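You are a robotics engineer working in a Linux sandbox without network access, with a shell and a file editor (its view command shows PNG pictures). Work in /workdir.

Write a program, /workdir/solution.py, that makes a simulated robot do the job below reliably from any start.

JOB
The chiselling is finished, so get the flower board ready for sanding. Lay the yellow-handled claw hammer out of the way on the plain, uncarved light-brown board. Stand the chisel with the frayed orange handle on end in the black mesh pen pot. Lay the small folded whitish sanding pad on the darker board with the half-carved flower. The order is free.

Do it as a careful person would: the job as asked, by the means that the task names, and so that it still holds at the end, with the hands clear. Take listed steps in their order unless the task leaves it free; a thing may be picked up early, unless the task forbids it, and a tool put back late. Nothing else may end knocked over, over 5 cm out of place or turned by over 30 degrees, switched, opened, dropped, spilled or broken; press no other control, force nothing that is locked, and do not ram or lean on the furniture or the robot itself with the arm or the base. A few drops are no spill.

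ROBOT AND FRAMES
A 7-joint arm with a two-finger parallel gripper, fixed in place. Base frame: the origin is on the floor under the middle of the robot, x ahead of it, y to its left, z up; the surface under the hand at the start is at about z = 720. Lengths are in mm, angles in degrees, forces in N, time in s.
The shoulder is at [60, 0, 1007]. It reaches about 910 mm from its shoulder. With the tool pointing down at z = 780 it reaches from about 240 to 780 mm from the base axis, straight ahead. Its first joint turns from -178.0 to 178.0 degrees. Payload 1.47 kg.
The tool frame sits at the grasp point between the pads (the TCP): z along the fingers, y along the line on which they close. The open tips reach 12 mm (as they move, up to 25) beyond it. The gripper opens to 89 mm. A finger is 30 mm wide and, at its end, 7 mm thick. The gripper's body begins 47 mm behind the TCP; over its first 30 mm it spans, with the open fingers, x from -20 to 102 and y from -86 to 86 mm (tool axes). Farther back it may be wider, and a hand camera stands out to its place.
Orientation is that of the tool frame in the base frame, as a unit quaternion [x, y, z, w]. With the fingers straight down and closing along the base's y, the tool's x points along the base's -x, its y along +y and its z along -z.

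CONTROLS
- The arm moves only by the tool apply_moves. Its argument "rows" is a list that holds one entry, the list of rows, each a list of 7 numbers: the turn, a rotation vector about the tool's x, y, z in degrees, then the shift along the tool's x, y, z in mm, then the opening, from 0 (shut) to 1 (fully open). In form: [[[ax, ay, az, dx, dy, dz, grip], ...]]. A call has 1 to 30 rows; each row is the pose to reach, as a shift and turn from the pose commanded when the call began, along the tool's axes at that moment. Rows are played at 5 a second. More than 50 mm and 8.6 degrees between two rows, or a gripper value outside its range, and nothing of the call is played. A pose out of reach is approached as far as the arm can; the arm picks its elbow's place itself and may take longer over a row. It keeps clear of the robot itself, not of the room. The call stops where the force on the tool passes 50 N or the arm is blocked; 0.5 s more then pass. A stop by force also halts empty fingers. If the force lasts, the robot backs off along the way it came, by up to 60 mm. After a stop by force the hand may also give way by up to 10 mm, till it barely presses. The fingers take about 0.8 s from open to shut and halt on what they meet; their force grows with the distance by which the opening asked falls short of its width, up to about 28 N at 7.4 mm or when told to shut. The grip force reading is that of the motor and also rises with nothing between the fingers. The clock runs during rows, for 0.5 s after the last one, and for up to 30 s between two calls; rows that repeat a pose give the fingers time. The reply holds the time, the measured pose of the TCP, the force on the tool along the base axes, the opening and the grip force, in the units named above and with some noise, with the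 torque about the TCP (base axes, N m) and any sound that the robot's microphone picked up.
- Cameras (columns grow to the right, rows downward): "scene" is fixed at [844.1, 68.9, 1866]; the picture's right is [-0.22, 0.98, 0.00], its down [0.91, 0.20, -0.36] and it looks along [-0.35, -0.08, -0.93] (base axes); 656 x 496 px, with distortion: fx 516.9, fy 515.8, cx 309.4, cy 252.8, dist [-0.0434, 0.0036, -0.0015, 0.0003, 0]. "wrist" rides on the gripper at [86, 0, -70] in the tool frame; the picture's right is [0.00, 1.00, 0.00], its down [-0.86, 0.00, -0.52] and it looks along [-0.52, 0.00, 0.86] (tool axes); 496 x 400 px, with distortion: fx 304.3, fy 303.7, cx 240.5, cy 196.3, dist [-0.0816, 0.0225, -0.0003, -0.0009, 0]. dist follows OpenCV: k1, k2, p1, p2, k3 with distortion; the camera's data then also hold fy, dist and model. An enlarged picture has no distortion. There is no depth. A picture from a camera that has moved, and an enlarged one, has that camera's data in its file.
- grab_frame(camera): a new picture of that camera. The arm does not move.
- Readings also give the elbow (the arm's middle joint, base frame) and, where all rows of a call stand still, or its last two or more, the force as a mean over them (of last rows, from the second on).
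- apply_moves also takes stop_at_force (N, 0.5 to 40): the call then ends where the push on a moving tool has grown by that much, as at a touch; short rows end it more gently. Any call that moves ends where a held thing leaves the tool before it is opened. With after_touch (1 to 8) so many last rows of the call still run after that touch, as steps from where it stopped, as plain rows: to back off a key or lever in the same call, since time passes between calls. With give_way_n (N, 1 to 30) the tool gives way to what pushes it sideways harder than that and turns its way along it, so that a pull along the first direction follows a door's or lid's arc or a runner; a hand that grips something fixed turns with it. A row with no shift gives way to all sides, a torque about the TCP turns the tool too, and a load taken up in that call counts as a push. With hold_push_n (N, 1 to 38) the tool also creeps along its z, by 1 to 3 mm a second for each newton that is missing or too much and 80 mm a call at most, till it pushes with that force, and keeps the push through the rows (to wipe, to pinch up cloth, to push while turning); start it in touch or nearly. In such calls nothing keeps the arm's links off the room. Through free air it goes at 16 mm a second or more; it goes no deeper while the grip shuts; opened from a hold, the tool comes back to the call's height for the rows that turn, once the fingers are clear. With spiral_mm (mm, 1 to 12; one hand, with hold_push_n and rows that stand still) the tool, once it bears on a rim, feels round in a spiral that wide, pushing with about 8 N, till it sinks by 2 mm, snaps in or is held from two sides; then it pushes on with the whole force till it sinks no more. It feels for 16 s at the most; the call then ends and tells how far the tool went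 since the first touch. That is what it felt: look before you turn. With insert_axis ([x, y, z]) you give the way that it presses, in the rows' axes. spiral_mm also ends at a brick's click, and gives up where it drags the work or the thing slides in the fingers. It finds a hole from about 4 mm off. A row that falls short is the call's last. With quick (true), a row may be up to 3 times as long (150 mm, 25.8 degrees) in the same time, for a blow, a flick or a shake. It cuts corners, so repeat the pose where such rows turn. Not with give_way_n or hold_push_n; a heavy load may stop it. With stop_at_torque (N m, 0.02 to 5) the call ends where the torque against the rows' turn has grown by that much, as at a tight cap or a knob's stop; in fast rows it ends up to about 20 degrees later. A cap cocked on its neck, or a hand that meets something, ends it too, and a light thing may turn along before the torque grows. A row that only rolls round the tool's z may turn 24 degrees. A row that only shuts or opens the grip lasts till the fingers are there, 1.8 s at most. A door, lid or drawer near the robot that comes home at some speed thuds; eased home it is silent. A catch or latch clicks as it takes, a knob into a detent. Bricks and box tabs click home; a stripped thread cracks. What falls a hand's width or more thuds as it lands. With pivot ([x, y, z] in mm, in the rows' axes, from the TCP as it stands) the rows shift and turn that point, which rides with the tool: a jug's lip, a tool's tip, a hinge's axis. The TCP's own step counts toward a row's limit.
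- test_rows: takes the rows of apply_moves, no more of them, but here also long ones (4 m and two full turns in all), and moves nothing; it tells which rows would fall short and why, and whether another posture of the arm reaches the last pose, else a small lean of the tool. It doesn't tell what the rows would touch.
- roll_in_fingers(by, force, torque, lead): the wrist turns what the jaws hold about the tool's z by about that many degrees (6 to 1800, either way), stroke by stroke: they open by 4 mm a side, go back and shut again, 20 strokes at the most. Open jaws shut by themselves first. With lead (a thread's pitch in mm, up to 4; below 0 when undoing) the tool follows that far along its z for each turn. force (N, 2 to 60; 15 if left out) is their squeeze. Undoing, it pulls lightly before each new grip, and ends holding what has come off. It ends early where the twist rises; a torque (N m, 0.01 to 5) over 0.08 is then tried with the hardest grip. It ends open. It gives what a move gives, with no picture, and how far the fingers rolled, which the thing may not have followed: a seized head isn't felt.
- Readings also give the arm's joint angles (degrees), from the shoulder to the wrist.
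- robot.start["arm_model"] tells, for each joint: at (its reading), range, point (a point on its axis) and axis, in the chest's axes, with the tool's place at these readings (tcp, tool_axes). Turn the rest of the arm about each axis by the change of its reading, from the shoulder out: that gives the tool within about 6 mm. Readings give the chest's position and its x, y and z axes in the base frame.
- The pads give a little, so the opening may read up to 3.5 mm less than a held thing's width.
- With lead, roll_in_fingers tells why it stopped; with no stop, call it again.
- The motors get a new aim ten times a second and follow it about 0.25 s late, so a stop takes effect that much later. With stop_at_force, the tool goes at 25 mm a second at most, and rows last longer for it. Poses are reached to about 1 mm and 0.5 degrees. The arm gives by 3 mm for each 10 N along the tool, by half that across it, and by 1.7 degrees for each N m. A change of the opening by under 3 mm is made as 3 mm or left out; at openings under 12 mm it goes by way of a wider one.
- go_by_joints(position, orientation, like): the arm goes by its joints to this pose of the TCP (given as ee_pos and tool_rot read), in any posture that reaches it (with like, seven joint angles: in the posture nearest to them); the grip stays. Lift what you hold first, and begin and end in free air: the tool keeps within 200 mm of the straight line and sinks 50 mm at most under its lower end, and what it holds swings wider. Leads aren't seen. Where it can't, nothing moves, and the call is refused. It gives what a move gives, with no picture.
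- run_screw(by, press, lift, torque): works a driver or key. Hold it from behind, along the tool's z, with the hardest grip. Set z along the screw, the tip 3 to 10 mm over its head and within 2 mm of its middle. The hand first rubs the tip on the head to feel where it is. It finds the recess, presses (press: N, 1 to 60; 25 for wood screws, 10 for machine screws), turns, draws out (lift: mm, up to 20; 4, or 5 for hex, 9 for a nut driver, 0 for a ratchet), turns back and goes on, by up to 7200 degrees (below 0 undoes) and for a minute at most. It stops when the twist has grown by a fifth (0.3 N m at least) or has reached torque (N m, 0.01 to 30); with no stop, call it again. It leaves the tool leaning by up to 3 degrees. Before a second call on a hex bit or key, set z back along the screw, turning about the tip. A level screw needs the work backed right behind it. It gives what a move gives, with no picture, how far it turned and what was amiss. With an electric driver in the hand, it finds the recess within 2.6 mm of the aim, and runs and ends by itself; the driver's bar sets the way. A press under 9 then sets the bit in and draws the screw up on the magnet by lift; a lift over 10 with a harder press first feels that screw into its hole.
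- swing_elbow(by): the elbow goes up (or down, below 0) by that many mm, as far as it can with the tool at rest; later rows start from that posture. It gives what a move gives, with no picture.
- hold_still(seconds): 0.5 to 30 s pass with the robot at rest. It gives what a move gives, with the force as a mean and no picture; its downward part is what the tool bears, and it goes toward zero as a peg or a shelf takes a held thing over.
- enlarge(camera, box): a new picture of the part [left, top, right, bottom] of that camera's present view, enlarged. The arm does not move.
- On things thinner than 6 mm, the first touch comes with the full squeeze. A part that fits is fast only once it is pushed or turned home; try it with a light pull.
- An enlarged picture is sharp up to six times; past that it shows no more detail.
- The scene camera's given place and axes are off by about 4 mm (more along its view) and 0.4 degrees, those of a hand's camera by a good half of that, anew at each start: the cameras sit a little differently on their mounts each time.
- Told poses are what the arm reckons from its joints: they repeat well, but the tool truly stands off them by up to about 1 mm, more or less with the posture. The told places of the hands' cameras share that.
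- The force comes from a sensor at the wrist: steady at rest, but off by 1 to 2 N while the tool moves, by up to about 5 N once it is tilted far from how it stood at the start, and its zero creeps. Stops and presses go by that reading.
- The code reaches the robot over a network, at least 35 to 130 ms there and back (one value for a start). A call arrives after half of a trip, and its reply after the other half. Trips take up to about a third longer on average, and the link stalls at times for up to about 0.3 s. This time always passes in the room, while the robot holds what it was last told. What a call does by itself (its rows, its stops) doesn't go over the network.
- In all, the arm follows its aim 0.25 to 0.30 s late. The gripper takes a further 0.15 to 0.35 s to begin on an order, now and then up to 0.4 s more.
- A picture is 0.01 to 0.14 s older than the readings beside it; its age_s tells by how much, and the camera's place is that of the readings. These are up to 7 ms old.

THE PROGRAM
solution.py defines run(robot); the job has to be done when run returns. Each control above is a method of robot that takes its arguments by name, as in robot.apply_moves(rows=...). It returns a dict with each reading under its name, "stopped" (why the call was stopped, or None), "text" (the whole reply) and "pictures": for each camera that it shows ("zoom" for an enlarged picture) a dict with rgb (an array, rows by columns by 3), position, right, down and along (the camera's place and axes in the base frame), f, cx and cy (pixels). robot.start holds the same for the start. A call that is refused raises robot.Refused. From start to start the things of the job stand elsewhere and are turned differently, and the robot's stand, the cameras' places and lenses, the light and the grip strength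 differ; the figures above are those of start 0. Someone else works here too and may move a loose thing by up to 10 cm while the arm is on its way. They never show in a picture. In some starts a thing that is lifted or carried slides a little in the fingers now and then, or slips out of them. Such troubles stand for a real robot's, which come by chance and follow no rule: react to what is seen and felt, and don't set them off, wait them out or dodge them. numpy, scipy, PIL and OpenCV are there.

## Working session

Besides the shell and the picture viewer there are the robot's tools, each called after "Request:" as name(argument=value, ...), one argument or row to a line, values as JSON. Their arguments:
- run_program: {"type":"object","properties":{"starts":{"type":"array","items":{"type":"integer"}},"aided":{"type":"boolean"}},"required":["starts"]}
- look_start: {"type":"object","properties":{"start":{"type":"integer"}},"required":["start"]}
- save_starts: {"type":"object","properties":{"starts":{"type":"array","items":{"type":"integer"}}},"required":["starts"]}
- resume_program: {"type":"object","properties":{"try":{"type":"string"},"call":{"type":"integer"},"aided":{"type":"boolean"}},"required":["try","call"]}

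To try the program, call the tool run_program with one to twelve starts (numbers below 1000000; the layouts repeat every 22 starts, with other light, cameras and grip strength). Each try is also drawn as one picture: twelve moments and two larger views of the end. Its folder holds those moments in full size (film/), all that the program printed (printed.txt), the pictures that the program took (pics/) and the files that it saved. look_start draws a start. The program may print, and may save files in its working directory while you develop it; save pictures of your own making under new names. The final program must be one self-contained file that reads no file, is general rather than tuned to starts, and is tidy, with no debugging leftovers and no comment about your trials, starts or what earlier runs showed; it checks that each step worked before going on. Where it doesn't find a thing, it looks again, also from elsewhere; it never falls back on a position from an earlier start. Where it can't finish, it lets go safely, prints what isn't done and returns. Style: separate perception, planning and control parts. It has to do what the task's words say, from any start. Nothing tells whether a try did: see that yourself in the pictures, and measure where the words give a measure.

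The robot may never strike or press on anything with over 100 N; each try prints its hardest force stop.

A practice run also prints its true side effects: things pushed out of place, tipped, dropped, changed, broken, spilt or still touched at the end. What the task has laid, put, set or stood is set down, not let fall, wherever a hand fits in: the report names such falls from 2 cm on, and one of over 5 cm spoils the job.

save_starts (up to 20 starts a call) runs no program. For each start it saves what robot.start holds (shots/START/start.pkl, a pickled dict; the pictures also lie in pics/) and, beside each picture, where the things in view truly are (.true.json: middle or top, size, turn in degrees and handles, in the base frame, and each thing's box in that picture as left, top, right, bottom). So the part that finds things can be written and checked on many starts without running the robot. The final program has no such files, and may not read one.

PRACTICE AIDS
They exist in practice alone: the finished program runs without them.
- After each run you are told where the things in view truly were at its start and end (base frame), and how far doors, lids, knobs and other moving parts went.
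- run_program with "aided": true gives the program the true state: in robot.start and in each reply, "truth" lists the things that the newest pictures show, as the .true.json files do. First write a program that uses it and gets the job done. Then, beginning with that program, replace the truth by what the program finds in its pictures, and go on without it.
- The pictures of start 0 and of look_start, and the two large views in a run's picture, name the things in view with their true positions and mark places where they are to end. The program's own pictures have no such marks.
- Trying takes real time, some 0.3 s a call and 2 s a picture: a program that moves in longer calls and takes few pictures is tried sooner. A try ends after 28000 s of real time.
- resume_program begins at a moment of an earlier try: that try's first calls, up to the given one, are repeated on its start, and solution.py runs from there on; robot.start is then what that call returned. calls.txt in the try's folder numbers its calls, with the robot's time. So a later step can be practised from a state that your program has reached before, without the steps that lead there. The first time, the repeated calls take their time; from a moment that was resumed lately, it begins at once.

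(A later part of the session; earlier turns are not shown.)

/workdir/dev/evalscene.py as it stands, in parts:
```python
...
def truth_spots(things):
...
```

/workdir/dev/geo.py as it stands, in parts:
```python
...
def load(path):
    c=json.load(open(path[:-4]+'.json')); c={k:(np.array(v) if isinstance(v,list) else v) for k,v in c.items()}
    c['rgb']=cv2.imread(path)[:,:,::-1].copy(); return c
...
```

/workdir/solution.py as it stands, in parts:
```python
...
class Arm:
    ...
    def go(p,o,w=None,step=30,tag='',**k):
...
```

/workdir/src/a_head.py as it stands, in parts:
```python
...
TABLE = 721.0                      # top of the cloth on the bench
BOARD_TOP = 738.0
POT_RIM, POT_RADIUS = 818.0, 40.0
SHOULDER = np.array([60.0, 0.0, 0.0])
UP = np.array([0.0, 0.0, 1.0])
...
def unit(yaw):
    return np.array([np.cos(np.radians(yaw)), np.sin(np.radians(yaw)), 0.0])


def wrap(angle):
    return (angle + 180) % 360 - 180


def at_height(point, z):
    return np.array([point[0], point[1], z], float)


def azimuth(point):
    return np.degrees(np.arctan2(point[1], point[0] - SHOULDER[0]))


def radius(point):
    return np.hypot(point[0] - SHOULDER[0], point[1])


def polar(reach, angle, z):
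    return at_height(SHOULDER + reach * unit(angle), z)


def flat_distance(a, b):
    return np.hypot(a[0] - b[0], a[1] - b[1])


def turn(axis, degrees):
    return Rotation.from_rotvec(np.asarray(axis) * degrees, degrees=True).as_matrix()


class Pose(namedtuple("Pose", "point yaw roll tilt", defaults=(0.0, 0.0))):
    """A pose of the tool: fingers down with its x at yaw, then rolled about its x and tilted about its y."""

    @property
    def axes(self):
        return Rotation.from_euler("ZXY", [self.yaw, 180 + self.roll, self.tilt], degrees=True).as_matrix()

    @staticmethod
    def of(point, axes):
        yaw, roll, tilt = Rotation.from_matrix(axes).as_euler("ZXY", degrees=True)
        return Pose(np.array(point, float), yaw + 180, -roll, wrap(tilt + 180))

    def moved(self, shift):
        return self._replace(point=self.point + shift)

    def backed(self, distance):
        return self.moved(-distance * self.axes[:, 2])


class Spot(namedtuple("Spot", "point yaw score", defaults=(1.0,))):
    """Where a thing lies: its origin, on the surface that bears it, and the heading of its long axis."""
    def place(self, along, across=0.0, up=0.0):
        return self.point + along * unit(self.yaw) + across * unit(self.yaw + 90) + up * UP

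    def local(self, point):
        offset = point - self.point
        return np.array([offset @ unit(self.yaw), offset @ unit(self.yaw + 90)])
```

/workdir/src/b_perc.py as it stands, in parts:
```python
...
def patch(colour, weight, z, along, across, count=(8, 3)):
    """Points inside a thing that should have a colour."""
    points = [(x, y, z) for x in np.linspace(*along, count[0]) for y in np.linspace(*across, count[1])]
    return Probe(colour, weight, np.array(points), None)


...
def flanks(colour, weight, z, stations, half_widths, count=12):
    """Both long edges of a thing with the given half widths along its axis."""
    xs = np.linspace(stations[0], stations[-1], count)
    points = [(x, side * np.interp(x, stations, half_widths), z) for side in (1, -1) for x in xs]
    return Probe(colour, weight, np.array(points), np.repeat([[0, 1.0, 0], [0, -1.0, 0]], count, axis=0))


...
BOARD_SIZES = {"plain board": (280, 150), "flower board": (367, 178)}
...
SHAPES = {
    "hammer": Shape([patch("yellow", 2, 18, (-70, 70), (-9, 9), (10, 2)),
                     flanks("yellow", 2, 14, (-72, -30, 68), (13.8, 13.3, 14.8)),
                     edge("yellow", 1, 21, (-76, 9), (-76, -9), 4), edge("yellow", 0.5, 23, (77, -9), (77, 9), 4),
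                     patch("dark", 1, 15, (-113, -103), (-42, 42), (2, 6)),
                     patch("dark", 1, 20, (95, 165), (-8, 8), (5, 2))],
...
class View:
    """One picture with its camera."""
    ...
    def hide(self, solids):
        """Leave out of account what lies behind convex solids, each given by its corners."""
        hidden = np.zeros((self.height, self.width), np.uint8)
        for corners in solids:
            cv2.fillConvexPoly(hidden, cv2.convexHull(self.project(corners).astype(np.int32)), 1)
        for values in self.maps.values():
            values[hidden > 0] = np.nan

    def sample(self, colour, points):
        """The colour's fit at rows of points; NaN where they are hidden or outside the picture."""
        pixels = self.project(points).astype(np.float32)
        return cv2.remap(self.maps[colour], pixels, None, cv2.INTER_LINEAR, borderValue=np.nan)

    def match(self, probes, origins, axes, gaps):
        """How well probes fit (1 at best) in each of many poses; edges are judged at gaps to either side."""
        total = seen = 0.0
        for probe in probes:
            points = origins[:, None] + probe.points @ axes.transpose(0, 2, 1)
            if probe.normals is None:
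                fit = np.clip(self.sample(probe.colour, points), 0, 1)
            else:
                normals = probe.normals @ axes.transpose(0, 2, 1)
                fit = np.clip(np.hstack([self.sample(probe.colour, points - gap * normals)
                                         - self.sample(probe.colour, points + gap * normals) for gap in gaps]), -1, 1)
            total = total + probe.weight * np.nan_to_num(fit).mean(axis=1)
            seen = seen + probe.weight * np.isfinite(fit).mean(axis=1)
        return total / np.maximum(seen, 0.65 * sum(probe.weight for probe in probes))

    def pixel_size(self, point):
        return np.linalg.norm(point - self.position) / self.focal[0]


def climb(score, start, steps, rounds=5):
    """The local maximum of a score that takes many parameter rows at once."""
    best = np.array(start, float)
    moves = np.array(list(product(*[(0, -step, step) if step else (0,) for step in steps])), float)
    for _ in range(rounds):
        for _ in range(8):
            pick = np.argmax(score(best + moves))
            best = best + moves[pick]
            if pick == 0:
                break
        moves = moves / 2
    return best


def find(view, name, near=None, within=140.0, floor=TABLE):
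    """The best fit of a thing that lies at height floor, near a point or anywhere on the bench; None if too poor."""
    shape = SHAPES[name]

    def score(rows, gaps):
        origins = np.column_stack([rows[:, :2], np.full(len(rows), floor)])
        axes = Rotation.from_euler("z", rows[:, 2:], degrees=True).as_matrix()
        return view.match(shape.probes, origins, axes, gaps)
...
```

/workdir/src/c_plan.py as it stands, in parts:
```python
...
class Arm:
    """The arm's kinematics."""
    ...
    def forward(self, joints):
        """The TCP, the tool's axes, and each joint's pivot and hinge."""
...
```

```bash
cd /workdir && python3 - <<'E'
s=open('src/b_perc.py').read()
old=s[s.index('    def match('):]
new='''    def match(self, probes, origins, axes, gaps):
        """How well probes fit in each of many poses (1 at best), and what share of them is in sight.

        Edges are judged at the given gaps to either side of them.
        """
        total = seen = 0.0
        for probe in probes:
            points = origins[:, None] + probe.points @ axes.transpose(0, 2, 1)
            if probe.normals is None:
                fit = np.clip(self.sample(probe.colour, points), 0, 1)
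            else:
                normals = probe.normals @ axes.transpose(0, 2, 1)
                fit = np.clip(np.hstack([self.sample(probe.colour, points - gap * normals)
                                         - self.sample(probe.colour, points + gap * normals) for gap in gaps]), -1, 1)
            total = total + probe.weight * np.nan_to_num(fit).mean(axis=1)
            seen = seen + probe.weight * np.isfinite(fit).mean(axis=1)
        return total / np.maximum(seen, 1e-6), seen / sum(probe.weight for probe in probes)

    def match_lying(self, shape, rows, floor, gaps):
        """The same for a shape that lies at height floor; a row holds x, y and yaw."""
        origins = np.column_stack([rows[:, :2], np.full(len(rows), floor)])
        return self.match(shape.probes, origins, Rotation.from_euler("z", rows[:, 2:], degrees=True).as_matrix(), gaps)

    def pixel_size(self, point):
        return np.linalg.norm(point - self.position) / self.focal[0]


def climb(score, start, steps, rounds=5):
    """The local maximum of a score that takes many rows of parameters at once."""
    best = np.array(start, float)
    moves = np.array(list(product(*[(0, -step, step) if step else (0,) for step in steps])), float)
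    for _ in range(rounds):
        for _ in range(8):
            pick = np.argmax(score(best + moves))
            best = best + moves[pick]
            if pick == 0:
                break
        moves = moves / 2
    return best


def find(view, name, near=None, floor=TABLE):
    """The best fit of a thing that lies at height floor, near a point or anywhere in reach; None if it is poor."""
    shape = SHAPES[name]
    step = max(6.0, shape.core / 3)

    def score(rows, gaps):
        fit, seen = view.match_lying(shape, rows, floor, gaps)
        return fit * np.minimum(1, seen / 0.65)

    middle, span = (SHOULDER, 950) if near is None else (near, 140)
    x, y = np.meshgrid(*[np.arange(value - span, value + span, step) for value in middle[:2]])
    body = shape.probes[0]
    grid = np.dstack([x, y, np.full(x.shape, floor + body.points[0, 2])])
    cover = np.mean([np.nan_to_num(np.clip(view.sample(body.colour, grid + shape.core * unit(angle)), 0, 1))
                     for angle in range(0, 360, 60)], axis=0)
    seeds = grid[(cover > 0.45) & (radius((x, y)) > 200) & (radius((x, y)) < 950) & (x > -150)]
    if not len(seeds):
        return None
    rough = np.array([score(np.column_stack([seeds[:, :2], np.full(len(seeds), yaw)]), [step]) for yaw in shape.yaws])
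    fits = []
    for _ in range(5):
        k, i = np.unravel_index(np.argmax(rough), rough.shape)
        rough[np.ix_(np.abs(wrap(shape.yaws - shape.yaws[k])) < 40,
                     np.linalg.norm(seeds - seeds[i], axis=1) < 4 * step)] = -1
        gap = max(shape.slack, view.pixel_size(seeds[i]))
        row = climb(lambda rows: score(rows, [gap, 2 * gap, step]), [*seeds[i, :2], shape.yaws[k]],
                    [step / 2, step / 2, 2.0 * (len(shape.yaws) > 1)])
        fits.append(Spot(at_height(row, floor), wrap(row[2]), score(row[None], [max(step / 2, 2 * gap)])[0]))
    best = max(fits, key=lambda spot: spot.score)
    return best if best.score >= shape.threshold else None


def has_moved(view, name, spot, tolerance):
    """Whether the picture shows that a thing is no longer within tolerance of a spot."""
    shifts = (-tolerance / 2, 0, tolerance / 2)
    rows = np.array([*spot.point[:2], spot.yaw]) + np.array(list(product(shifts, shifts, [0])))
    fit, seen = view.match_lying(SHAPES[name], rows, spot.point[2], [tolerance / 2])
    return seen.min() > 0.3 and fit.max() < SHAPES[name].threshold


def beside(view, colour, spot, along, offsets):
    """The share of a colour over a finger's width, at offsets to the left and to the right of a thing's axis."""
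    points = [[spot.place(along + x, side * offset, 8) for x in range(-16, 17, 4)]
              for side in (1, -1) for offset in offsets]
    shares = np.ma.masked_invalid(view.sample(colour, np.array(points))).mean(axis=1)
    return shares.reshape(2, -1)


def lies_on_board(view, spot, grip):
    """Whether there is wood right beside a thing where the fingers are to go."""
    wood = beside(view, "wood", spot, grip.alongs[0], grip.width / 2 + np.arange(4, 11, 2)).filled(0)
    return wood.mean(axis=1).max() > 0.4


def finger_room(view, spot, grip, along):
    """The free room to the left and to the right of a thing, up to 30 mm."""
    gaps = np.arange(4, 31)
    free = beside(view, "wood" if spot.point[2] > TABLE else "bare", spot, along, grip.width / 2 + gaps).filled(1)
    return np.where(free < 0.7, gaps, gaps[-1]).min(axis=1)


STANDING_HANDLE = [patch("wood", 1, 0, (105, 195), (-7, 7), (10, 2)),
                   flanks("wood", 2, 0, (102, 114, 134, 159, 185), (10.8, 12.3, 14.2, 15, 14.6))]


def standing_chisel(views, pot):
    """The best fit of the chisel standing in the pot: its tip, the direction from tip to butt, and the score."""
    def lines(rows):
        tips = pot.point + np.column_stack([rows[:, :2], np.ones(len(rows))])
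        axes = np.column_stack([rows[:, 2:] - rows[:, :2], np.full(len(rows), POT_RIM - TABLE)])
        return tips, axes / np.linalg.norm(axes, axis=1, keepdims=True)

    def score(rows):
        """A row holds where the axis meets the pot's floor and where it passes the rim, from the pot's middle."""
        tips, axes = lines(rows)
        total = 0.0
        for view in views:
            across = np.cross(axes, tips + 150 * axes - view.position)
            across /= np.linalg.norm(across, axis=1, keepdims=True)
            fit, seen = view.match(STANDING_HANDLE, tips, np.stack([axes, across, np.cross(axes, across)], -1), [2, 5])
            total = total + fit * np.minimum(1, seen / 0.65) / len(views)
        inside = (np.linalg.norm(rows[:, :2], axis=1) < 36) & (np.linalg.norm(rows[:, 2:], axis=1) < 32)
        return np.where(inside, total, 0)

    tips = [np.zeros(2)] + [size * unit(angle)[:2] for size in (16, 32) for angle in range(0, 360, 30)]
    rows = np.array([[*tip, *27 * unit(angle)[:2]] for tip in tips for angle in range(0, 360, 10)])
    best = climb(score, rows[np.argmax(score(rows))], [3, 3, 2, 2], rounds=3)[None]
    tips, axes = lines(best)
    return tips[0], axes[0], score(best)[0]


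'''
s=s.replace(old,new)
open('src/b_perc.py','w').write(s)
E
cat >> src/c_plan.py <<'E'

    def solve(self, pose, joints=None):
        """Joint angles for a pose, found from the given ones or from an upright elbow; None if out of reach."""
        bearing = azimuth(pose.point)
        joints = np.array([bearing, 35, 0, 80, 0, 50, wrap(bearing - pose.yaw)] if joints is None else joints, float)
        goal = pose.axes
        for _ in range(40):
            tcp, axes, pivots, hinges = self.forward(joints)
            error = np.r_[(pose.point - tcp) / 300, Rotation.from_matrix(goal @ axes.T).as_rotvec()]
            if np.linalg.norm(error) < 0.003:
                return joints
            jacobian = np.hstack([np.cross(hinges, tcp - pivots) / 300, hinges]).T
            step = jacobian.T @ np.linalg.solve(jacobian @ jacobian.T + 0.002 * np.eye(6), error)
            step = np.degrees(step) * min(1, 0.4 / np.abs(step).max())
            joints = np.clip(joints + step, self.limits[:, 0] + 5, self.limits[:, 1] - 5)
        return None

    def reaches(self, poses):
        """Whether the arm can take these poses one after the other, with some reach to spare."""
        joints = None
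        for pose in poses:
            joints = self.solve(pose.moved(8 * unit(azimuth(pose.point))), joints)
            if joints is None:
                return False
        return True

    def solids(self, joints):
        """Convex solids that cover the arm and the gripper."""
        tcp, axes, pivots, _ = self.forward(joints)
        ball = np.array([v / np.linalg.norm(v) for v in np.array(list(product((-1, 0, 1), repeat=3))) if v.any()])
        chain = [at_height(pivots[0], TABLE), *pivots[[0, 3, 4, 6]], tcp - 110 * axes[:, 2]]
        links = [np.vstack([a + size * ball, b + size * ball])
                 for a, b, size in zip(chain, chain[1:], (75, 85, 85, 75, 55))]
        return links + [tcp + box(*sides) @ axes.T for sides in (((-25, 110), (-25, 25), (-110, -45)),
                                                                 ((-22, 22), (-80, 80), (-90, -30)),
                                                                 ((-18, 18), (-55, 55), (-30, 25)))]


Grip = namedtuple("Grip", "alongs width height clearance turns tilts outline")

# Where along a thing it may be taken, its width and the height of its axis there, how near the fingertips come to
# what it lies on, the tool's turns and tilts that suit it, and its outline as boxes (along, half width).
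GRIPS = {
    "hammer": Grip((-60,), 28, 13, 3.0, (0, 180), (-10, 25), (((-127, -77), 70), ((-77, 183), 18))),
    "chisel": Grip((9, 0, 18), 30, 15, 2.5, (180,), (-10, 10), (((-62, 150), 19),)),
    "pad": Grip((0, 10, -10), 29, 4, 2.0, (0, 180), (-5, 10), (((-70, 70), 17),)),
}
CHISEL_TIP, CHISEL_AXIS = (149, 0, 7), (0.9985, 0, -0.054)      # in the chisel's frame, as it lies
HOVER, NEAR, CARRY = 120.0, 45.0, 50.0                          # heights over a grasp
TRAVEL_Z = 1060.0
PARKS = [Pose(polar(400, angle, TRAVEL_Z), angle) for angle in (-75, -110)]
LOOKOUTS = [Pose(polar(480, angle, TRAVEL_Z), angle, 0, tilt) for tilt in (40, 5) for angle in (-40, 0, 40, 80)]


def fingertip_reach(opening):
    """How far the fingertips stand beyond the TCP."""
    return np.interp(opening, (28, 40, 52, 70, 89), (24.9, 24.2, 22.7, 18.5, 12))


def finger_solids(pose, opening):
    """Convex solids that cover the two fingers."""
    half = opening / 2
    parts = [((-17, 17), (half - 2, half + 11), (-15, fingertip_reach(opening) + 2)),
             ((-17, 17), (half - 2, half + 17), (-15, 8)), ((-17, 17), (half - 2, half + 45), (-47, -14))]
    return [pose.point + (box(*part) * (1, side, 1)) @ pose.axes.T for part in parts for side in (1, -1)]


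def outline(name, spot):
    """Convex solids that cover a thing."""
    return [np.array([spot.place(*corner) for corner in box(along, (-half, half), (0, 30))])
            for along, half in GRIPS[name].outline]


def path(start, goal, shares):
    """Poses between two poses, on an arc round the shoulder and turning the short way for the wrist."""
    ends = [np.array([radius(pose.point), azimuth(pose.point), pose.point[2],
                      wrap(pose.yaw - azimuth(pose.point)), pose.roll, pose.tilt]) for pose in (start, goal)]
    steps = [ends[0] + (ends[1] - ends[0]) * share for share in shares]
    return [Pose(polar(*step[:3]), step[1] + step[3], *step[4:]) for step in steps]


def carried(pose, old, new):
    """The tool's pose once a thing that it holds has gone from one spot to another."""
    spin = wrap(new.yaw - old.yaw)
    return pose._replace(point=new.point + turn(UP, spin) @ (pose.point - old.point), yaw=pose.yaw + spin)


def held_spot(pose, grasp, spot):
    """Where a thing is that lay at a spot when it was grasped, with the tool now at another pose."""
    spin = pose.yaw - grasp.yaw
    return Spot(pose.point + turn(UP, spin) @ (spot.point - grasp.point), spot.yaw + spin)


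def grasps(spot, grip, along, gaps):
    """Poses for grasping a thing with the given gaps to its left and right, the most upright first."""
    opening = grip.width + sum(gaps)
    middle = spot.place(along, (gaps[0] - gaps[1]) / 2, grip.height)
    bearing = azimuth(middle)
    corners = np.vstack([box((-15, 15), (-width / 2 - 7, width / 2 + 7), [fingertip_reach(width)])
                         for width in (opening, grip.width)])
    options = []
    for spin, skew, roll, tilt in product(grip.turns, (0, -15, 15), range(-30, 31, 5),
                                          range(grip.tilts[0], grip.tilts[1] + 1, 5)):
        pose = Pose(middle, spot.yaw + spin + skew, roll, tilt)
        twist = abs(wrap(pose.yaw - bearing))
        if pose.axes[:, 2] @ unit(bearing) < -0.01 or twist > 168 or (skew and twist < 150):
            continue
        lowest = middle[2] + (corners @ pose.axes[2]).min()
        pose = pose.backed((spot.point[2] + grip.clearance - lowest) / -pose.axes[2, 2])
        options.append((np.hypot(roll, 0.7 * tilt) + abs(skew) + twist / 100, pose))
    return [pose for _, pose in sorted(options, key=lambda option: option[0])]


def above(pose, height):
    """A pose for looking at a grasp from above; near the end of the arm's reach it is drawn in a little."""
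    inward = np.clip(radius(pose.point) - 660, 0, 25) * height / HOVER
    return pose.backed(height).moved(-inward * unit(azimuth(pose.point)))


def laying_poses(name, grasp, spot, board):
    """Poses that lay a held thing along a board, the best first."""
    shifts = {"hammer": (-12, -25, -38), "pad": (0, -40, 40)}[name]
    yaws = sorted((board.yaw, board.yaw + 180), key=lambda yaw: abs(wrap(yaw - spot.yaw)))
    goals = [Spot(at_height(board.point + shift * unit(yaw), BOARD_TOP), yaw) for yaw in yaws for shift in shifts]
    poses = [carried(grasp, spot, goal) for goal in goals]
    return [pose for pose in poses if abs(wrap(pose.yaw - azimuth(pose.point))) < 160]


def carry_lift(name, grasp, spot, start, goal, pot):
    """How high to carry a thing: low, unless its way leads too near the pot."""
    for pose in path(start, goal, np.linspace(0, 1, 25)):
        thing = held_spot(pose, grasp, spot)
        x, y = thing.local(pot.point)
        for (back, front), half in GRIPS[name].outline:
            if np.hypot(max(back - x, x - front, 0), max(abs(y) - half, 0)) < POT_RADIUS + 18:
                return POT_RIM - TABLE + 25
    return CARRY


Hold = namedtuple("Hold", "tip axis")       # the held chisel's tip and the direction to it, in the tool's axes
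Insertion = namedtuple("Insertion", "level upright look over down")
LEAN, TIP_OFFSET = 8.0, 10.5


def chisel_hold(grasp, spot):
    """How the chisel sits in the fingers, which centre it between them."""
    tip = grasp.axes.T @ (spot.place(*CHISEL_TIP) - grasp.point) * (1, 0, 1)
    axis = grasp.axes.T @ turn(UP, spot.yaw) @ CHISEL_AXIS * (1, 0, 1)
    return Hold(tip, axis / np.linalg.norm(axis))


def insertions(hold, pot, start):
    """Ways to turn the chisel tip down and stand it in the pot, the best first.

    It is top-heavy, so it is set down already leaning on the near side of the rim, where its tip cannot skid away.
    """
    bearing = azimuth(pot.point)
    tilt = np.degrees(np.arctan2(-hold.axis[0], hold.axis[2]))
    station = max(bearing - 50, min(azimuth(start.point), bearing - 35))
    for twist in (90, 70, 50, 105):
        yaw = bearing + twist
        outward = unit(yaw - 90)
        level = Pose(polar(520, station, TABLE + 90), station + twist)
        upright = level._replace(point=at_height(level.point, POT_RIM + 45 - hold.tip[0]), tilt=tilt)
        down = Pose(pot.point + TIP_OFFSET * outward + UP, yaw, LEAN, tilt)
        down = down.moved(-down.axes @ hold.tip)
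        over = down.moved((POT_RIM - TABLE + 25) * UP - (TIP_OFFSET + 10) * outward)
        aside = 125 * outward * (1 if radius(pot.point) < 420 else -1)
        look = Pose(at_height(pot.point - 185 * unit(yaw) + aside, upright.point[2]), yaw, 0, tilt)
        yield Insertion(level, upright, look, over, down)


E
cat > src/d_ctrl.py <<'E'
# ------------------------------------------------------------------ control

class Trouble(Exception):
    """A step went wrong in a way that starting it afresh may mend."""


class Hand:
    """Moves the arm and the fingers, and keeps the newest readings."""

    def __init__(self, robot, arm):
        self.robot, self.arm = robot, arm
        self.reading = robot.start
        self.opening = 89.0
        self.holding = False

    @property
    def pose(self):
        return Pose.of(self.reading["ee_pos"], Rotation.from_quat(self.reading["tool_rot"]).as_matrix())

    def play(self, rows, guard=None):
        """Play rows; tell whether the guard ended them. Any other stop is trouble."""
        options = {"stop_at_force": guard} if guard else {}
        self.reading = self.robot.apply_moves(rows=[np.array(rows, float).tolist()], **options)
        stopped = self.reading["stopped"] or ""
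        if self.holding and ("left the tool" in stopped or self.reading["width"] < 15):
            self.holding = False
            raise Trouble("it slipped out of the fingers")
        if stopped and not (guard and "as much as was asked" in stopped):
            raise Trouble(f"the arm was {stopped}")
        return bool(stopped)

    def move(self, goal, speed=200.0, guard=None):
        """Go to a pose, at speed in mm/s; with a guard, stop at that force and tell whether it came."""
        start = self.pose
        poses = path(start, goal, np.linspace(0, 1, 9))
        length = sum(np.linalg.norm(b.point - a.point) for a, b in zip(poses, poses[1:]))
        angle = sum(np.degrees(Rotation.from_matrix(a.axes.T @ b.axes).magnitude()) for a, b in zip(poses, poses[1:]))
        count = int(max(5 * length / speed, angle / 7) * (1 if guard else 1.5)) + 1
        if count > 30:
            return self.move(poses[4], speed, guard) or self.move(goal, speed, guard)
        shares = np.arange(1, count + 1) / count
        poses = path(start, goal, shares if guard else shares ** 2 * (3 - 2 * shares))
        frame = start.axes.T
        return self.play([[*Rotation.from_matrix(frame @ pose.axes).as_rotvec(degrees=True),
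                           *frame @ (pose.point - start.point), self.opening / 89] for pose in poses], guard)

    def set_fingers(self, *openings):
        self.opening = openings[-1]
        self.play([[0] * 6 + [opening / 89] for opening in openings])

    def let_go(self, *openings):
        self.holding = False
        self.set_fingers(*openings)

    def travel(self, goal):
        """Take the empty hand to a pose, passing high over everything."""
        def high(pose):
            return pose._replace(point=polar(min(radius(pose.point), 520), azimuth(pose.point), TRAVEL_Z))

        if self.pose.point[2] < TRAVEL_Z - 30:
            self.move(high(self.pose))
        over = high(goal)
        joints = self.arm.solve(over)
        try:
            self.reading = self.robot.go_by_joints(
                position=over.point.tolist(), orientation=Rotation.from_matrix(over.axes).as_quat().tolist(),
                **({} if joints is None else {"like": joints.tolist()}))
        except self.robot.Refused:
            self.move(over)
        if np.linalg.norm(self.pose.point - goal.point) > 3:
            self.move(goal)


class Eyes:
    """Takes pictures, with the robot's own parts left out and the cameras' errors corrected as far as known."""

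    def __init__(self, robot, arm, hand):
        self.robot, self.arm, self.hand = robot, arm, hand
        self.scene_shift = np.zeros(3)

    def scene(self, held=()):
        view = View(self.robot.grab_frame(camera="scene")["pictures"]["scene"])
        view.position += self.scene_shift
        view.hide([*self.arm.solids(self.hand.reading["joint angles"]), *held])
        return view

    def wrist(self):
        view = View(self.robot.grab_frame(camera="wrist")["pictures"]["wrist"])
        view.hide(finger_solids(self.hand.pose, self.hand.reading["width"]))
        return view


E
cat > src/e_job.py <<'E'
# ------------------------------------------------------------------ the job

class Job:
    """The steps of the job."""

    def __init__(self, robot):
        self.arm = Arm(robot.start)
        self.hand = Hand(robot, self.arm)
        self.eyes = Eyes(robot, self.arm, self.hand)
        self.spots = {}
        self.trail = []

    def locate(self, *names):
        """Find things with the arm out of the way; search from elsewhere for those that do not show."""
        self.spots = {}
        for index, pose in enumerate(PARKS + LOOKOUTS):
            self.hand.travel(pose)
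            view = self.eyes.scene() if index < len(PARKS) else self.eyes.wrist()
            found = {name: find(view, name) for name in names if name not in self.spots}
            self.spots.update({name: spot for name, spot in found.items() if spot})
            if len(self.spots) == len(names):
                return
        raise Trouble("cannot find the " + " and the ".join(name for name in names if name not in self.spots))

    def look_at(self, name, spot):
        """A thing's spot as the wrist camera sees it now, and that view."""
        view = self.eyes.wrist()
        seen = find(view, name, spot.point, spot.point[2])
        if seen:
            floor = BOARD_TOP if lies_on_board(view, seen, GRIPS[name]) else TABLE
            seen = seen if floor == seen.point[2] else find(view, name, seen.point, floor)
        if not seen:
            raise Trouble(f"the {name} is no longer where it was")
        return seen, view

    def correct_scene_camera(self, name, seen):
        """Take a small difference between the two cameras as the scene camera's error."""
        shift = at_height(seen.point - self.spots[name].point, 0)
        if seen.point[2] == TABLE and np.linalg.norm(self.eyes.scene_shift + shift) < 28:
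            self.eyes.scene_shift += shift
            self.spots = {key: spot._replace(point=spot.point + shift) for key, spot in self.spots.items()}

    def plan_grasp(self, name, spot, view, suits):
        """A grasp in reach that suits what follows, and how wide to open for it."""
        grip = GRIPS[name]
        rooms = {along: finger_room(view, spot, grip, along) if view else np.full(2, 30) for along in grip.alongs}
        along = max(grip.alongs, key=lambda along: min(rooms[along].min(), 16))
        gaps = np.clip((rooms[along] - 7) / 2, 2.5, 9)
        options = (pose for pose in grasps(spot, grip, along, gaps)
                   if self.arm.reaches([above(pose, HOVER), pose, pose.moved(CARRY * UP)]))
        for pose in options:
            if suits(pose, spot):
                return pose, grip.width + gaps.sum()
        raise Trouble(f"the {name} is out of reach")

    def pick(self, name, suits=lambda grasp, spot: True):
        """Grasp a thing and lift it a little; gives the grasp and the spot where it lay."""
        hand, spot = self.hand, self.spots[name]
        grasp, opening = self.plan_grasp(name, spot, None, suits)
        hand.opening = opening
        hand.travel(above(grasp, HOVER))
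        height = HOVER
        for look in range(6):
            seen, view = self.look_at(name, spot)
            if look == 0:
                self.correct_scene_camera(name, seen)
            settled = flat_distance(seen.point, spot.point) < (8 if height == NEAR else 30)
            settled = settled and abs(wrap(seen.yaw - spot.yaw)) < 10
            spot = seen
            grasp, opening = self.plan_grasp(name, spot, view, suits)
            if settled and height == NEAR:
                break
            height = NEAR if settled else HOVER
            hand.move(above(grasp, height))
        else:
            raise Trouble(f"the {name} does not keep still")
        hand.opening = opening
        hand.move(grasp.backed(NEAR - 10), speed=60)
        if hand.move(grasp, speed=15, guard=5) and hand.pose.point[2] > grasp.point[2] + 2:
            hand.move(grasp.backed(NEAR), speed=60)
            raise Trouble(f"a finger met something beside the {name}")
        self.close_on(name)
        grasp = hand.pose
        self.trail = [grasp]
        self.carry(grasp.moved(CARRY * UP), speed=50)
        return grasp, spot

    def close_on(self, name):
        """Shut the fingers on a thing, on the soft pad only as far as needed, and check by feel that they have it."""
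        hand, width = self.hand, GRIPS[name].width
        for opening in (width - 3, width - 4, width - 5.5, width - 8) if name == "pad" else (0,):
            hand.set_fingers(*([width + 3] if name == "pad" else []), opening, opening)
            if hand.reading["grip_force"] > 3:
                break
        if hand.reading["grip_force"] <= 3 or not -7 < hand.reading["width"] - width < 3.5:
            hand.let_go(width + 16)
            hand.move(hand.pose.backed(NEAR), speed=60)
            raise Trouble(f"the fingers did not close on the {name} as they should")
        hand.holding = True

    def carry(self, pose, speed=120.0):
        """Move with a thing in the hand, keeping the way for a return."""
        self.trail.append(pose)
        self.hand.move(pose, speed)

    def lower(self, pose, force):
        """Set the held thing down at a pose, or higher if it comes to rest sooner."""
        self.hand.move(pose.moved(22 * UP), speed=60)
        self.hand.move(pose, speed=6, guard=force)

    def recover(self):
        """Put back whatever is still held and draw the hand away."""
        hand = self.hand
        try:
            if hand.holding:
                for pose in self.trail[:0:-1]:
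                    hand.move(pose, speed=120)
                self.lower(self.trail[0], 8)
        except Trouble as trouble:
            print(f"while putting it back, {trouble}")
        hand.let_go(max(hand.reading["width"] + 16, 50))
        hand.move(hand.pose.backed(70), speed=80)

    def lay(self, name, board):
        """Lay a thing on a board."""
        hand = self.hand

        def laying_pose(grasp, spot):
            poses = laying_poses(name, grasp, spot, self.spots[board])
            return next((pose for pose in poses if self.arm.reaches([pose.moved(CARRY * UP), pose])), None)

        self.locate(name, board, "pot")
        grasp, spot = self.pick(name, suits=lambda grasp, spot: laying_pose(grasp, spot) is not None)
        for _ in range(3):
            view = self.eyes.scene(outline(name, held_spot(hand.pose, grasp, spot)))
            for key in (board, "pot"):
                self.spots[key] = find(view, key, self.spots[key].point) or self.spots[key]
            goal = laying_pose(grasp, spot)
            if goal is None:
                raise Trouble(f"the {board} is out of reach")
            lift = carry_lift(name, grasp, spot, grasp, goal, self.spots["pot"])
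            start = at_height(grasp.point, spot.point[2] - TABLE + lift + grasp.point[2] - spot.point[2] + TABLE)
            if lift > CARRY:
                self.carry(grasp.moved(lift * UP))
            self.carry(goal._replace(point=at_height(goal.point, max(start[2], goal.point[2] + 30))))
            view = self.eyes.scene(outline(name, held_spot(hand.pose, grasp, spot)))
            if not has_moved(view, board, self.spots[board], 22):
                break
            self.carry(grasp.moved(lift * UP))
        else:
            raise Trouble(f"the {board} does not keep still")
        self.lower(goal, 10 if name == "hammer" else 4)
        hand.let_go(GRIPS[name].width + 8, GRIPS[name].width + 22)
        hand.move(hand.pose.backed(25), speed=30)
        self.eyes.wrist()
        hand.move(above(goal, HOVER), speed=100)
        laid = find(self.eyes.wrist(), name, held_spot(goal, grasp, spot).point, BOARD_TOP)
        if not laid or not rests_on(name, laid, board, self.spots[board]):
            raise Trouble(f"the {name} does not lie on the {board} as it should")

    def stand_chisel(self):
        """Stand the chisel in the pot, tip down."""
        hand = self.hand
        self.locate("chisel", "pot")
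        grasp, spot = self.pick("chisel")
        hold = chisel_hold(grasp, spot)
        self.eyes.wrist()

        def plan():
            for way in insertions(hold, self.spots["pot"], grasp):
                if self.arm.reaches([way.level, *path(way.level, way.upright, (0.5,)), *way[1:], way.down.backed(90)]):
                    return way
            raise Trouble("the pot is out of reach")

        way = plan()
        self.carry(way.level)
        self.carry(way.upright)
        for _ in range(4):
            self.carry(plan().look)
            view = self.eyes.scene()
            from_afar = find(view, "pot", self.spots["pot"].point)
            pot = find(self.eyes.wrist(), "pot", (from_afar or self.spots["pot"]).point)
            self.spots["pot"] = pot or from_afar or self.spots["pot"]
            if pot:
                way = plan()
                self.carry(way.over)
                self.eyes.wrist()
                if not (from_afar and has_moved(self.eyes.scene(), "pot", from_afar, 8)):
                    break
        else:
            raise Trouble("cannot make out where the pot stands")
        self.trail.append(way.down.moved(25 * UP))
        if hand.move(self.trail[-1], speed=25, guard=4):
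            raise Trouble("the chisel met something on its way into the pot")
        hand.move(way.down.moved(-5 * UP), speed=5, guard=2)
        self.eyes.wrist()
        hand.let_go(32, 35, 38, 41, 44, 50, 70)
        hand.move(hand.pose.backed(90), speed=60)
        tip, axis, score = standing_chisel([self.eyes.wrist(), self.eyes.scene()], pot)
        print("standing", (tip - pot.point).round(), np.degrees(np.arccos(axis[2])).round(1), score.round(2))
        if score < 0.45:
            raise Trouble("the chisel does not stand in the pot")


def rests_on(name, spot, board_name, board):
    """Whether a thing's weight is well within a board."""
    offset = board.local(spot.place(GRIPS[name].alongs[0]))
    return bool(np.all(np.abs(offset) < np.array(BOARD_SIZES[board_name]) / 2 - 28))


def run(robot):
    job = Job(robot)
    steps = {"the hammer is not on the plain board": lambda: job.lay("hammer", "plain board"),
             "the chisel is not in the pen pot": job.stand_chisel,
             "the pad is not on the flower board": lambda: job.lay("pad", "flower board")}
    undone = []
    for complaint, step in steps.items():
        for _ in range(5):
            try:
                step()
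                break
            except Trouble as trouble:
                print(f"{complaint} yet: {trouble}")
                job.recover()
        else:
            undone.append(complaint)
    job.hand.travel(PARKS[0])
    job.eyes.scene()
    print("not done: " + "; ".join(undone) if undone else "done")
E
python3 - <<'E'
s=open('/workdir/src/a_head.py').read()
s=s.replace('''class Pose(''','''def box(xs, ys, zs):
    return np.array(list(product(xs, ys, zs)), float)


class Pose(''')
open('/workdir/src/a_head.py','w').write(s)
E
cat > dev/hook.py <<'E'


# ---- dev hook
_run=run
def run(robot):
    log=open('log.txt','w'); truth=[]
    import json
    class Spy:
        def __getattr__(s,k):
            a=getattr(robot,k)
            if k in('start','Refused'): return a
            def f(**kw):
                r=a(**kw); s.n=getattr(s,'__dict__').get('n',0)+1
                if 'ee_pos' in r and k!='grab_frame':
                    p=Pose.of(r['ee_pos'],Rotation.from_quat(r['tool_rot']).as_matrix())
                    print(s.n,k[:5],len(kw['rows'][0]) if 'rows' in kw else '',kw.get('stop_at_force',''),'t',r['time'],r['ee_pos'],'o %.0f %.0f %.0f'%(wrap(p.yaw),p.roll,p.tilt),'F',r['ft_force'],'T',r['torque'],'w',r['width'],r['grip_force'],'q',[round(v) for v in r['joint angles']],(r['stopped'] or '')[:70],[x for x in r if 'reach' in x or 'sound' in x or 'heard' in x] or '',file=log)
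                else:
                    print(s.n,k,kw,file=log)
                    if 'truth' in r:
                        truth.append((s.n,r['truth']))
                        print('      ',' '.join(f"{t['name'][:6]} {t['centre']} {t.get('yaw')} {t.get('tilt')};" for t in r['truth'] if t['name'][:4] in('claw','flat','fold','pen ')),file=log)
                return r
            return f
    global find
    _find=find
    def find(view,name,*a,**k):
        f=_find(view,name,*a,**k); print('    find',name,f and (f.point.round(1),round(f.yaw,1),round(f.score,2)),file=log); return f
    global print
    import builtins
    def print(*a,file=None):
        builtins.print(*a,file=log)
        if file is None: builtins.print(*a)
    try: _run(Spy())
    finally: log.close(); json.dump(truth,open('truth.json','w'))
E
cat > dev/build.sh <<'E'
cd /workdir; cat src/a_head.py src/b_perc.py src/c_plan.py src/d_ctrl.py src/e_job.py > solution.py
[ "$1" = dev ] && cat dev/hook.py >> solution.py
python3 -c "import ast;ast.parse(open('/workdir/solution.py').read())"; wc -l solution.py
E
bash dev/build.sh dev
cat > dev/plancheck.py <<'E'
import sys,json,pickle,time
exec(open('dev/evalscene.py').read().split('if __name__')[0]); exec(open('src/d_ctrl.py').read()); exec(open('src/e_job.py').read())
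for s in range(22):
    st=pickle.load(open(f'shots/{s}/start.pkl','rb')); T=truth_spots(json.load(open(f'shots/{s}/pics/000_scene.true.json'))['things'])
    S={k:Spot(at_height(v[0],TABLE),v[1]) for k,v in T.items()}
    class Rb: start=st
    J=Job(Rb); arm=J.arm; out=f'{s:2d}'; t0=time.time()
    for name,board in [('hammer','plain board'),('pad','flower board')]:
        lp=lambda g,sp: next((p for p in laying_poses(name,g,sp,S[board]) if arm.reaches([p.moved(CARRY*UP),p])),None)
        g,o=J.plan_grasp(name,S[name],None,lambda g,sp: lp(g,sp) is not None); p=lp(g,S[name])
        out+=f' | {name} z{g.point[2]:.1f} rel{wrap(g.yaw-azimuth(g.point)):.0f} {g.roll} {g.tilt} -> r{radius(p.point):.0f} rel{wrap(p.yaw-azimuth(p.point)):.0f} off{flat_distance(p.point,S[board].point):.0f} lift{carry_lift(name,g,S[name],g,p,S["pot"]):.0f}'
    g,o=J.plan_grasp('chisel',S['chisel'],None,lambda g,sp:True); h=chisel_hold(g,S['chisel'])
    out+=f' | chisel z{g.point[2]:.1f} {g.roll} {g.tilt} tip{h.tip.round()}'
    for k,w in enumerate(insertions(h,S['pot'],g)):
        ok=arm.reaches([w.level,*path(w.level,w.upright,(0.5,)),*w[1:],w.down.backed(90)]); out+=f' {int(ok)}'
    w=next(insertions(h,S['pot'],g))
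    out+=f' tilt{w.down.tilt:.0f} ax{(w.down.axes@h.axis).round(2)} out{unit(azimuth(S["pot"].point)).round(2)}'
    print(out,'%.1f'%(time.time()-t0))
E
python3 dev/plancheck.py
```

```text
923 solution.py
 0 | hammer z748.9 rel15 0 0 -> r534 rel-26 off72 lift50 | pad z747.8 rel-55 0 0 -> r320 rel-81 off0 lift50 | chisel z748.3 0 0 tip[-140.    0.   20.] 1 1 1 0 tilt87 ax[-0.1  -0.1  -0.99] out[0.69 0.72 0.  ] 0.1
 1 | hammer z748.9 rel7 0 0 -> r698 rel-30 off72 lift50 | pad z747.8 rel-65 0 0 -> r429 rel-58 off0 lift50 | chisel z748.3 0 0 tip[-140.    0.   20.] 1 1 1 0 tilt87 ax[-0.05 -0.13 -0.99] out[0.33 0.94 0.  ] 0.1
 2 | hammer z748.9 rel11 0 0 -> r658 rel-25 off72 lift50 | pad z747.8 rel-63 0 0 -> r473 rel-62 off0 lift50 | chisel z751.3 5 5 tip[-140.    0.   11.] 1 1 1 0 tilt92 ax[-0.08 -0.11 -0.99] out[0.6 0.8 0. ] 0.1
 3 | hammer z748.9 rel3 0 0 -> r706 rel-32 off72 lift50 | pad z747.8 rel-71 0 0 -> r505 rel-82 off0 lift50 | chisel z748.3 0 0 tip[-140.    0.   20.] 1 1 1 1 tilt87 ax[-0.04 -0.13 -0.99] out[0.29 0.96 0.  ] 0.0
 4 | hammer z748.9 rel7 0 0 -> r661 rel-24 off72 lift50 | pad z747.8 rel-65 0 0 -> r400 rel-67 off0 lift50 | chisel z748.3 0 0 tip[-140.    0.   20.] 1 1 1 0 tilt87 ax[-0.02 -0.14 -0.99] out[0.13 0.99 0.  ] 0.1
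 5 | hammer z748.9 rel10 0 0 -> r630 rel-13 off72 lift50 | pad z747.8 rel-59 0 0 -> r369 rel-72 off0 lift50 | chisel z748.3 0 0 tip[-140.    0.   20.] 1 1 1 0 tilt87 ax[-0.12 -0.07 -0.99] out[0.86 0.51 0.  ] 0.1
 6 | hammer z748.9 rel2 0 0 -> r585 rel-32 off72 lift50 | pad z747.8 rel-70 0 0 -> r397 rel-91 off0 lift50 | chisel z748.3 0 0 tip[-140.    0.   20.] 1 1 1 0 tilt87 ax[-0.   -0.14 -0.99] out[0. 1. 0.] 0.1
 7 | hammer z748.9 rel11 0 0 -> r658 rel-25 off72 lift50 | pad z747.8 rel-63 0 0 -> r452 rel-67 off0 lift50 | chisel z751.3 5 5 tip[-140.    0.   11.] 1 1 1 1 tilt92 ax[-0.07 -0.12 -0.99] out[0.47 0.88 0.  ] 0.1
 8 | hammer z748.9 rel7 0 0 -> r654 rel-29 off72 lift50 | pad z747.8 rel-65 0 0 -> r372 rel-88 off0 lift50 | chisel z748.3 0 0 tip[-140.    0.   20.] 1 1 1 0 tilt87 ax[-0.03 -0.14 -0.99] out[0.24 0.97 0.  ] 0.1
 9 | hammer z748.9 rel7 0 0 -> r680 rel-29 off72 lift50 | pad z747.8 rel-67 0 0 -> r433 rel-107 off0 lift50 | chisel z748.3 0 0 tip[-140.   -0.   20.] 1 1 1 1 tilt87 ax[-0.02 -0.14 -0.99] out[0.12 0.99 0.  ] 0.0
10 | hammer z748.9 rel11 0 0 -> r641 rel-25 off72 lift50 | pad z747.8 rel-63 0 0 -> r528 rel-71 off0 lift50 | chisel z751.3 5 5 tip[-140.    0.   11.] 1 1 1 1 tilt92 ax[-0.06 -0.13 -0.99] out[0.42 0.91 0.  ] 0.1
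11 | hammer z748.9 rel3 0 0 -> r571 rel-35 off72 lift50 | pad z747.8 rel-71 0 0 -> r435 rel-55 off0 lift50 | chisel z748.3 0 0 tip[-140.    0.   20.] 1 1 1 0 tilt87 ax[-0.06 -0.13 -0.99] out[0.4  0.92 0.  ] 0.1
12 | hammer z748.9 rel15 0 0 -> r505 rel-37 off72 lift50 | pad z747.8 rel-55 0 0 -> r302 rel-60 off0 lift50 | chisel z748.3 0 0 tip[-140.    0.   20.] 1 1 1 1 tilt87 ax[-0.11 -0.08 -0.99] out[0.81 0.59 0.  ] 0.0
13 | hammer z748.9 rel7 0 0 -> r568 rel-33 off72 lift50 | pad z747.8 rel-65 0 0 -> r467 rel-75 off0 lift50 | chisel z748.3 0 0 tip[-140.    0.   20.] 1 1 1 0 tilt87 ax[-0.04 -0.13 -0.99] out[0.29 0.96 0.  ] 0.1
14 | hammer z748.9 rel2 0 0 -> r664 rel-35 off72 lift50 | pad z747.8 rel-70 0 0 -> r456 rel-81 off0 lift50 | chisel z748.3 0 0 tip[-140.    0.   20.] 1 1 1 1 tilt87 ax[-0.02 -0.14 -0.99] out[0.13 0.99 0.  ] 0.0
15 | hammer z748.9 rel7 0 0 -> r637 rel-31 off72 lift50 | pad z747.8 rel-65 0 0 -> r420 rel-79 off0 lift50 | chisel z748.3 0 0 tip[-140.    0.   20.] 1 1 1 0 tilt87 ax[-0.03 -0.13 -0.99] out[0.25 0.97 0.  ] 0.1
16 | hammer z748.9 rel3 0 0 -> r706 rel-32 off72 lift50 | pad z747.8 rel-71 0 0 -> r505 rel-82 off0 lift50 | chisel z748.3 0 0 tip[-140.    0.   20.] 1 1 1 0 tilt87 ax[-0.03 -0.14 -0.99] out[0.19 0.98 0.  ] 0.1
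17 | hammer z748.9 rel10 0 0 -> r544 rel-24 off72 lift50 | pad z747.8 rel-59 0 0 -> r415 rel-67 off0 lift50 | chisel z748.3 0 0 tip[-140.    0.   20.] 1 1 1 1 tilt87 ax[-0.13 -0.06 -0.99] out[0.92 0.4  0.  ] 0.0
18 | hammer z748.9 rel7 0 0 -> r625 rel-21 off72 lift50 | pad z747.8 rel-67 0 0 -> r439 rel-84 off0 lift50 | chisel z748.3 0 0 tip[-140.   -0.   20.] 1 1 1 1 tilt87 ax[-0.03 -0.13 -0.99] out[0.25 0.97 0.  ] 0.0
19 | hammer z748.9 rel7 0 0 -> r637 rel-31 off72 lift50 | pad z747.8 rel-65 0 0 -> r355 rel-95 off0 lift50 | chisel z748.3 0 0 tip[-140.    0.   20.] 1 1 1 1 tilt87 ax[-0.04 -0.13 -0.99] out[0.27 0.96 0.  ] 0.0
20 | hammer z748.9 rel7 0 0 -> r608 rel-36 off72 lift50 | pad z747.8 rel-67 0 0 -> r458 rel-88 off0 lift50 | chisel z748.3 0 0 tip[-140.    0.   20.] 1 1 1 1 tilt87 ax[-0.04 -0.13 -0.99] out[0.26 0.96 0.  ] 0.0
21 | hammer z748.9 rel7 0 0 -> r501 rel-32 off72 lift50 | pad z747.8 rel-65 0 0 -> r404 rel-79 off0 lift50 | chisel z748.3 0 0 tip[-140.   -0.   20.] 1 1 1 0 tilt87 ax[-0.04 -0.13 -0.99] out[0.32 0.95 0.  ] 0.1
```

Request:
run_program(
  starts=[0,1,2],
  aided=true,
)

```text
start 0: the program ran to its end; ended at 259 s after 151 calls; force stops 0; side effects: chisel on the floor; sanding pad was dropped, not set down; chisel was dropped, not set down; folded sanding pad was let fall 9 cm into its place; picture: runs/012_start0/film.png
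truly, at the start (base frame, mm): claw hammer middle [697.0, -9.0, 734.0], turned 102.0 degrees; practice blank middle [611.0, 235.0, 729.0], turned -180.0 degrees; flat chisel with the frayed handle middle [576.0, -375.0, 734.0], turned 100.0 degrees; pen pot middle [327.0, 280.0, 769.0], turned 133.0 degrees; folded sanding pad middle [588.0, -269.0, 724.0]; half-carved flower board middle [375.0, -57.0, 729.0], turned -91.0 degrees; pink table cover middle [492.0, -275.0, 699.0], its own corners [[868.0, -553.0, 595.0], [868.0, 120.0, 720.0], [247.0, 108.0, 595.0], [215.0, -582.0, 559.0]], 76% lying open
truly, at the end (base frame, mm): claw hammer middle [628.0, 239.0, 751.0], turned 90.0 degrees; practice blank middle [611.0, 235.0, 729.0], turned -180.0 degrees; flat chisel with the frayed handle middle [275.0, 264.0, 12.0], turned -133.0 degrees; pen pot middle [327.0, 280.0, 769.0], turned 133.0 degrees; folded sanding pad middle [334.0, -60.0, 742.0]; half-carved flower board middle [375.0, -57.0, 729.0], turned -91.0 degrees
standing [0. 0. 1.] 15.6 0.0
the chisel is not in the pen pot yet: the chisel does not stand in the pot
the chisel is not in the pen pot yet: the fingers did not close on the chisel as they should
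the chisel is not in the pen pot yet: a finger met something beside the chisel
the chisel is not in the pen pot yet: the chisel does not keep still
the chisel is not in the pen pot yet: the chisel does not keep still
not done: the chisel is not in the pen pot

start 1: the program ran to its end; ended at 477 s after 272 calls; force stops 0; side effects: none; picture: runs/012_start1/film.png
truly, at the start (base frame, mm): claw hammer middle [499.0, 557.0, 734.0], turned 147.0 degrees; practice blank middle [315.0, 717.0, 729.0], turned -137.0 degrees; flat chisel with the frayed handle middle [673.0, 213.0, 734.0], turned 145.0 degrees; pen pot middle [187.0, 366.0, 769.0], turned -68.0 degrees; folded sanding pad middle [606.0, 296.0, 724.0]; half-carved flower board middle [452.0, 174.0, 729.0], turned 146.0 degrees
truly, at the end (base frame, mm): claw hammer middle [511.0, 550.0, 734.0], turned 148.0 degrees; practice blank middle [315.0, 717.0, 729.0], turned -137.0 degrees; flat chisel with the frayed handle middle [676.0, 205.0, 734.0], turned 154.0 degrees; pen pot middle [188.0, 366.0, 769.0], turned -68.0 degrees; folded sanding pad middle [446.0, 182.0, 742.0]; half-carved flower board middle [452.0, 174.0, 729.0], turned 146.0 degrees
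the hammer is not on the plain board yet: the fingers did not close on the hammer as they should
the hammer is not on the plain board yet: the fingers did not close on the hammer as they should
the hammer is not on the plain board yet: the fingers did not close on the hammer as they should
the hammer is not on the plain board yet: the fingers did not close on the hammer as they should
the hammer is not on the plain board yet: the fingers did not close on the hammer as they should
the chisel is not in the pen pot yet: it slipped out of the fingers
the chisel is not in the pen pot yet: cannot make out where the pot stands
the chisel is not in the pen pot yet: cannot make out where the pot stands
the chisel is not in the pen pot yet: cannot make out where the pot stands
the chisel is not in the pen pot yet: cannot make out where the pot stands
not done: the hammer is not on the plain board; the chisel is not in the pen pot

start 2: the program ran to its end; ended at 350 s after 211 calls; force stops 0; side effects: none; picture: runs/012_start2/film.png
truly, at the start (base frame, mm): claw hammer middle [570.0, 557.0, 734.0], turned 147.0 degrees; practice blank middle [337.0, 669.0, 729.0], turned -135.0 degrees; flat chisel with the frayed handle middle [744.0, 213.0, 734.0], turned 145.0 degrees; pen pot middle [351.0, 390.0, 769.0], turned -134.0 degrees; folded sanding pad middle [677.0, 296.0, 724.0]; half-carved flower board middle [518.0, 117.0, 729.0], turned -48.0 degrees; pink table cover middle [613.0, 224.0, 699.0], its own corners [[1075.0, 293.0, 595.0], [600.0, 769.0, 720.0], [169.0, 321.0, 595.0], [628.0, -188.0, 559.0]], 76% lying open; wrapped sweet middle [579.0, 441.0, 726.0], turned -175.0 degrees
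truly, at the end (base frame, mm): claw hammer middle [345.0, 687.0, 751.0], turned 135.0 degrees; practice blank middle [337.0, 669.0, 729.0], turned -135.0 degrees; flat chisel with the frayed handle middle [623.0, 201.0, 740.0], turned -93.0 degrees; pen pot middle [351.0, 390.0, 769.0], turned -134.0 degrees; folded sanding pad middle [521.0, 141.0, 742.0]; half-carved flower board middle [518.0, 116.0, 729.0], turned -48.0 degrees
the chisel is not in the pen pot yet: cannot make out where the pot stands
the chisel is not in the pen pot yet: cannot make out where the pot stands
while putting it back, it slipped out of the fingers
the chisel is not in the pen pot yet: cannot make out where the pot stands
the chisel is not in the pen pot yet: it slipped out of the fingers
the chisel is not in the pen pot yet: cannot make out where the pot stands
not done: the chisel is not in the pen pot
```

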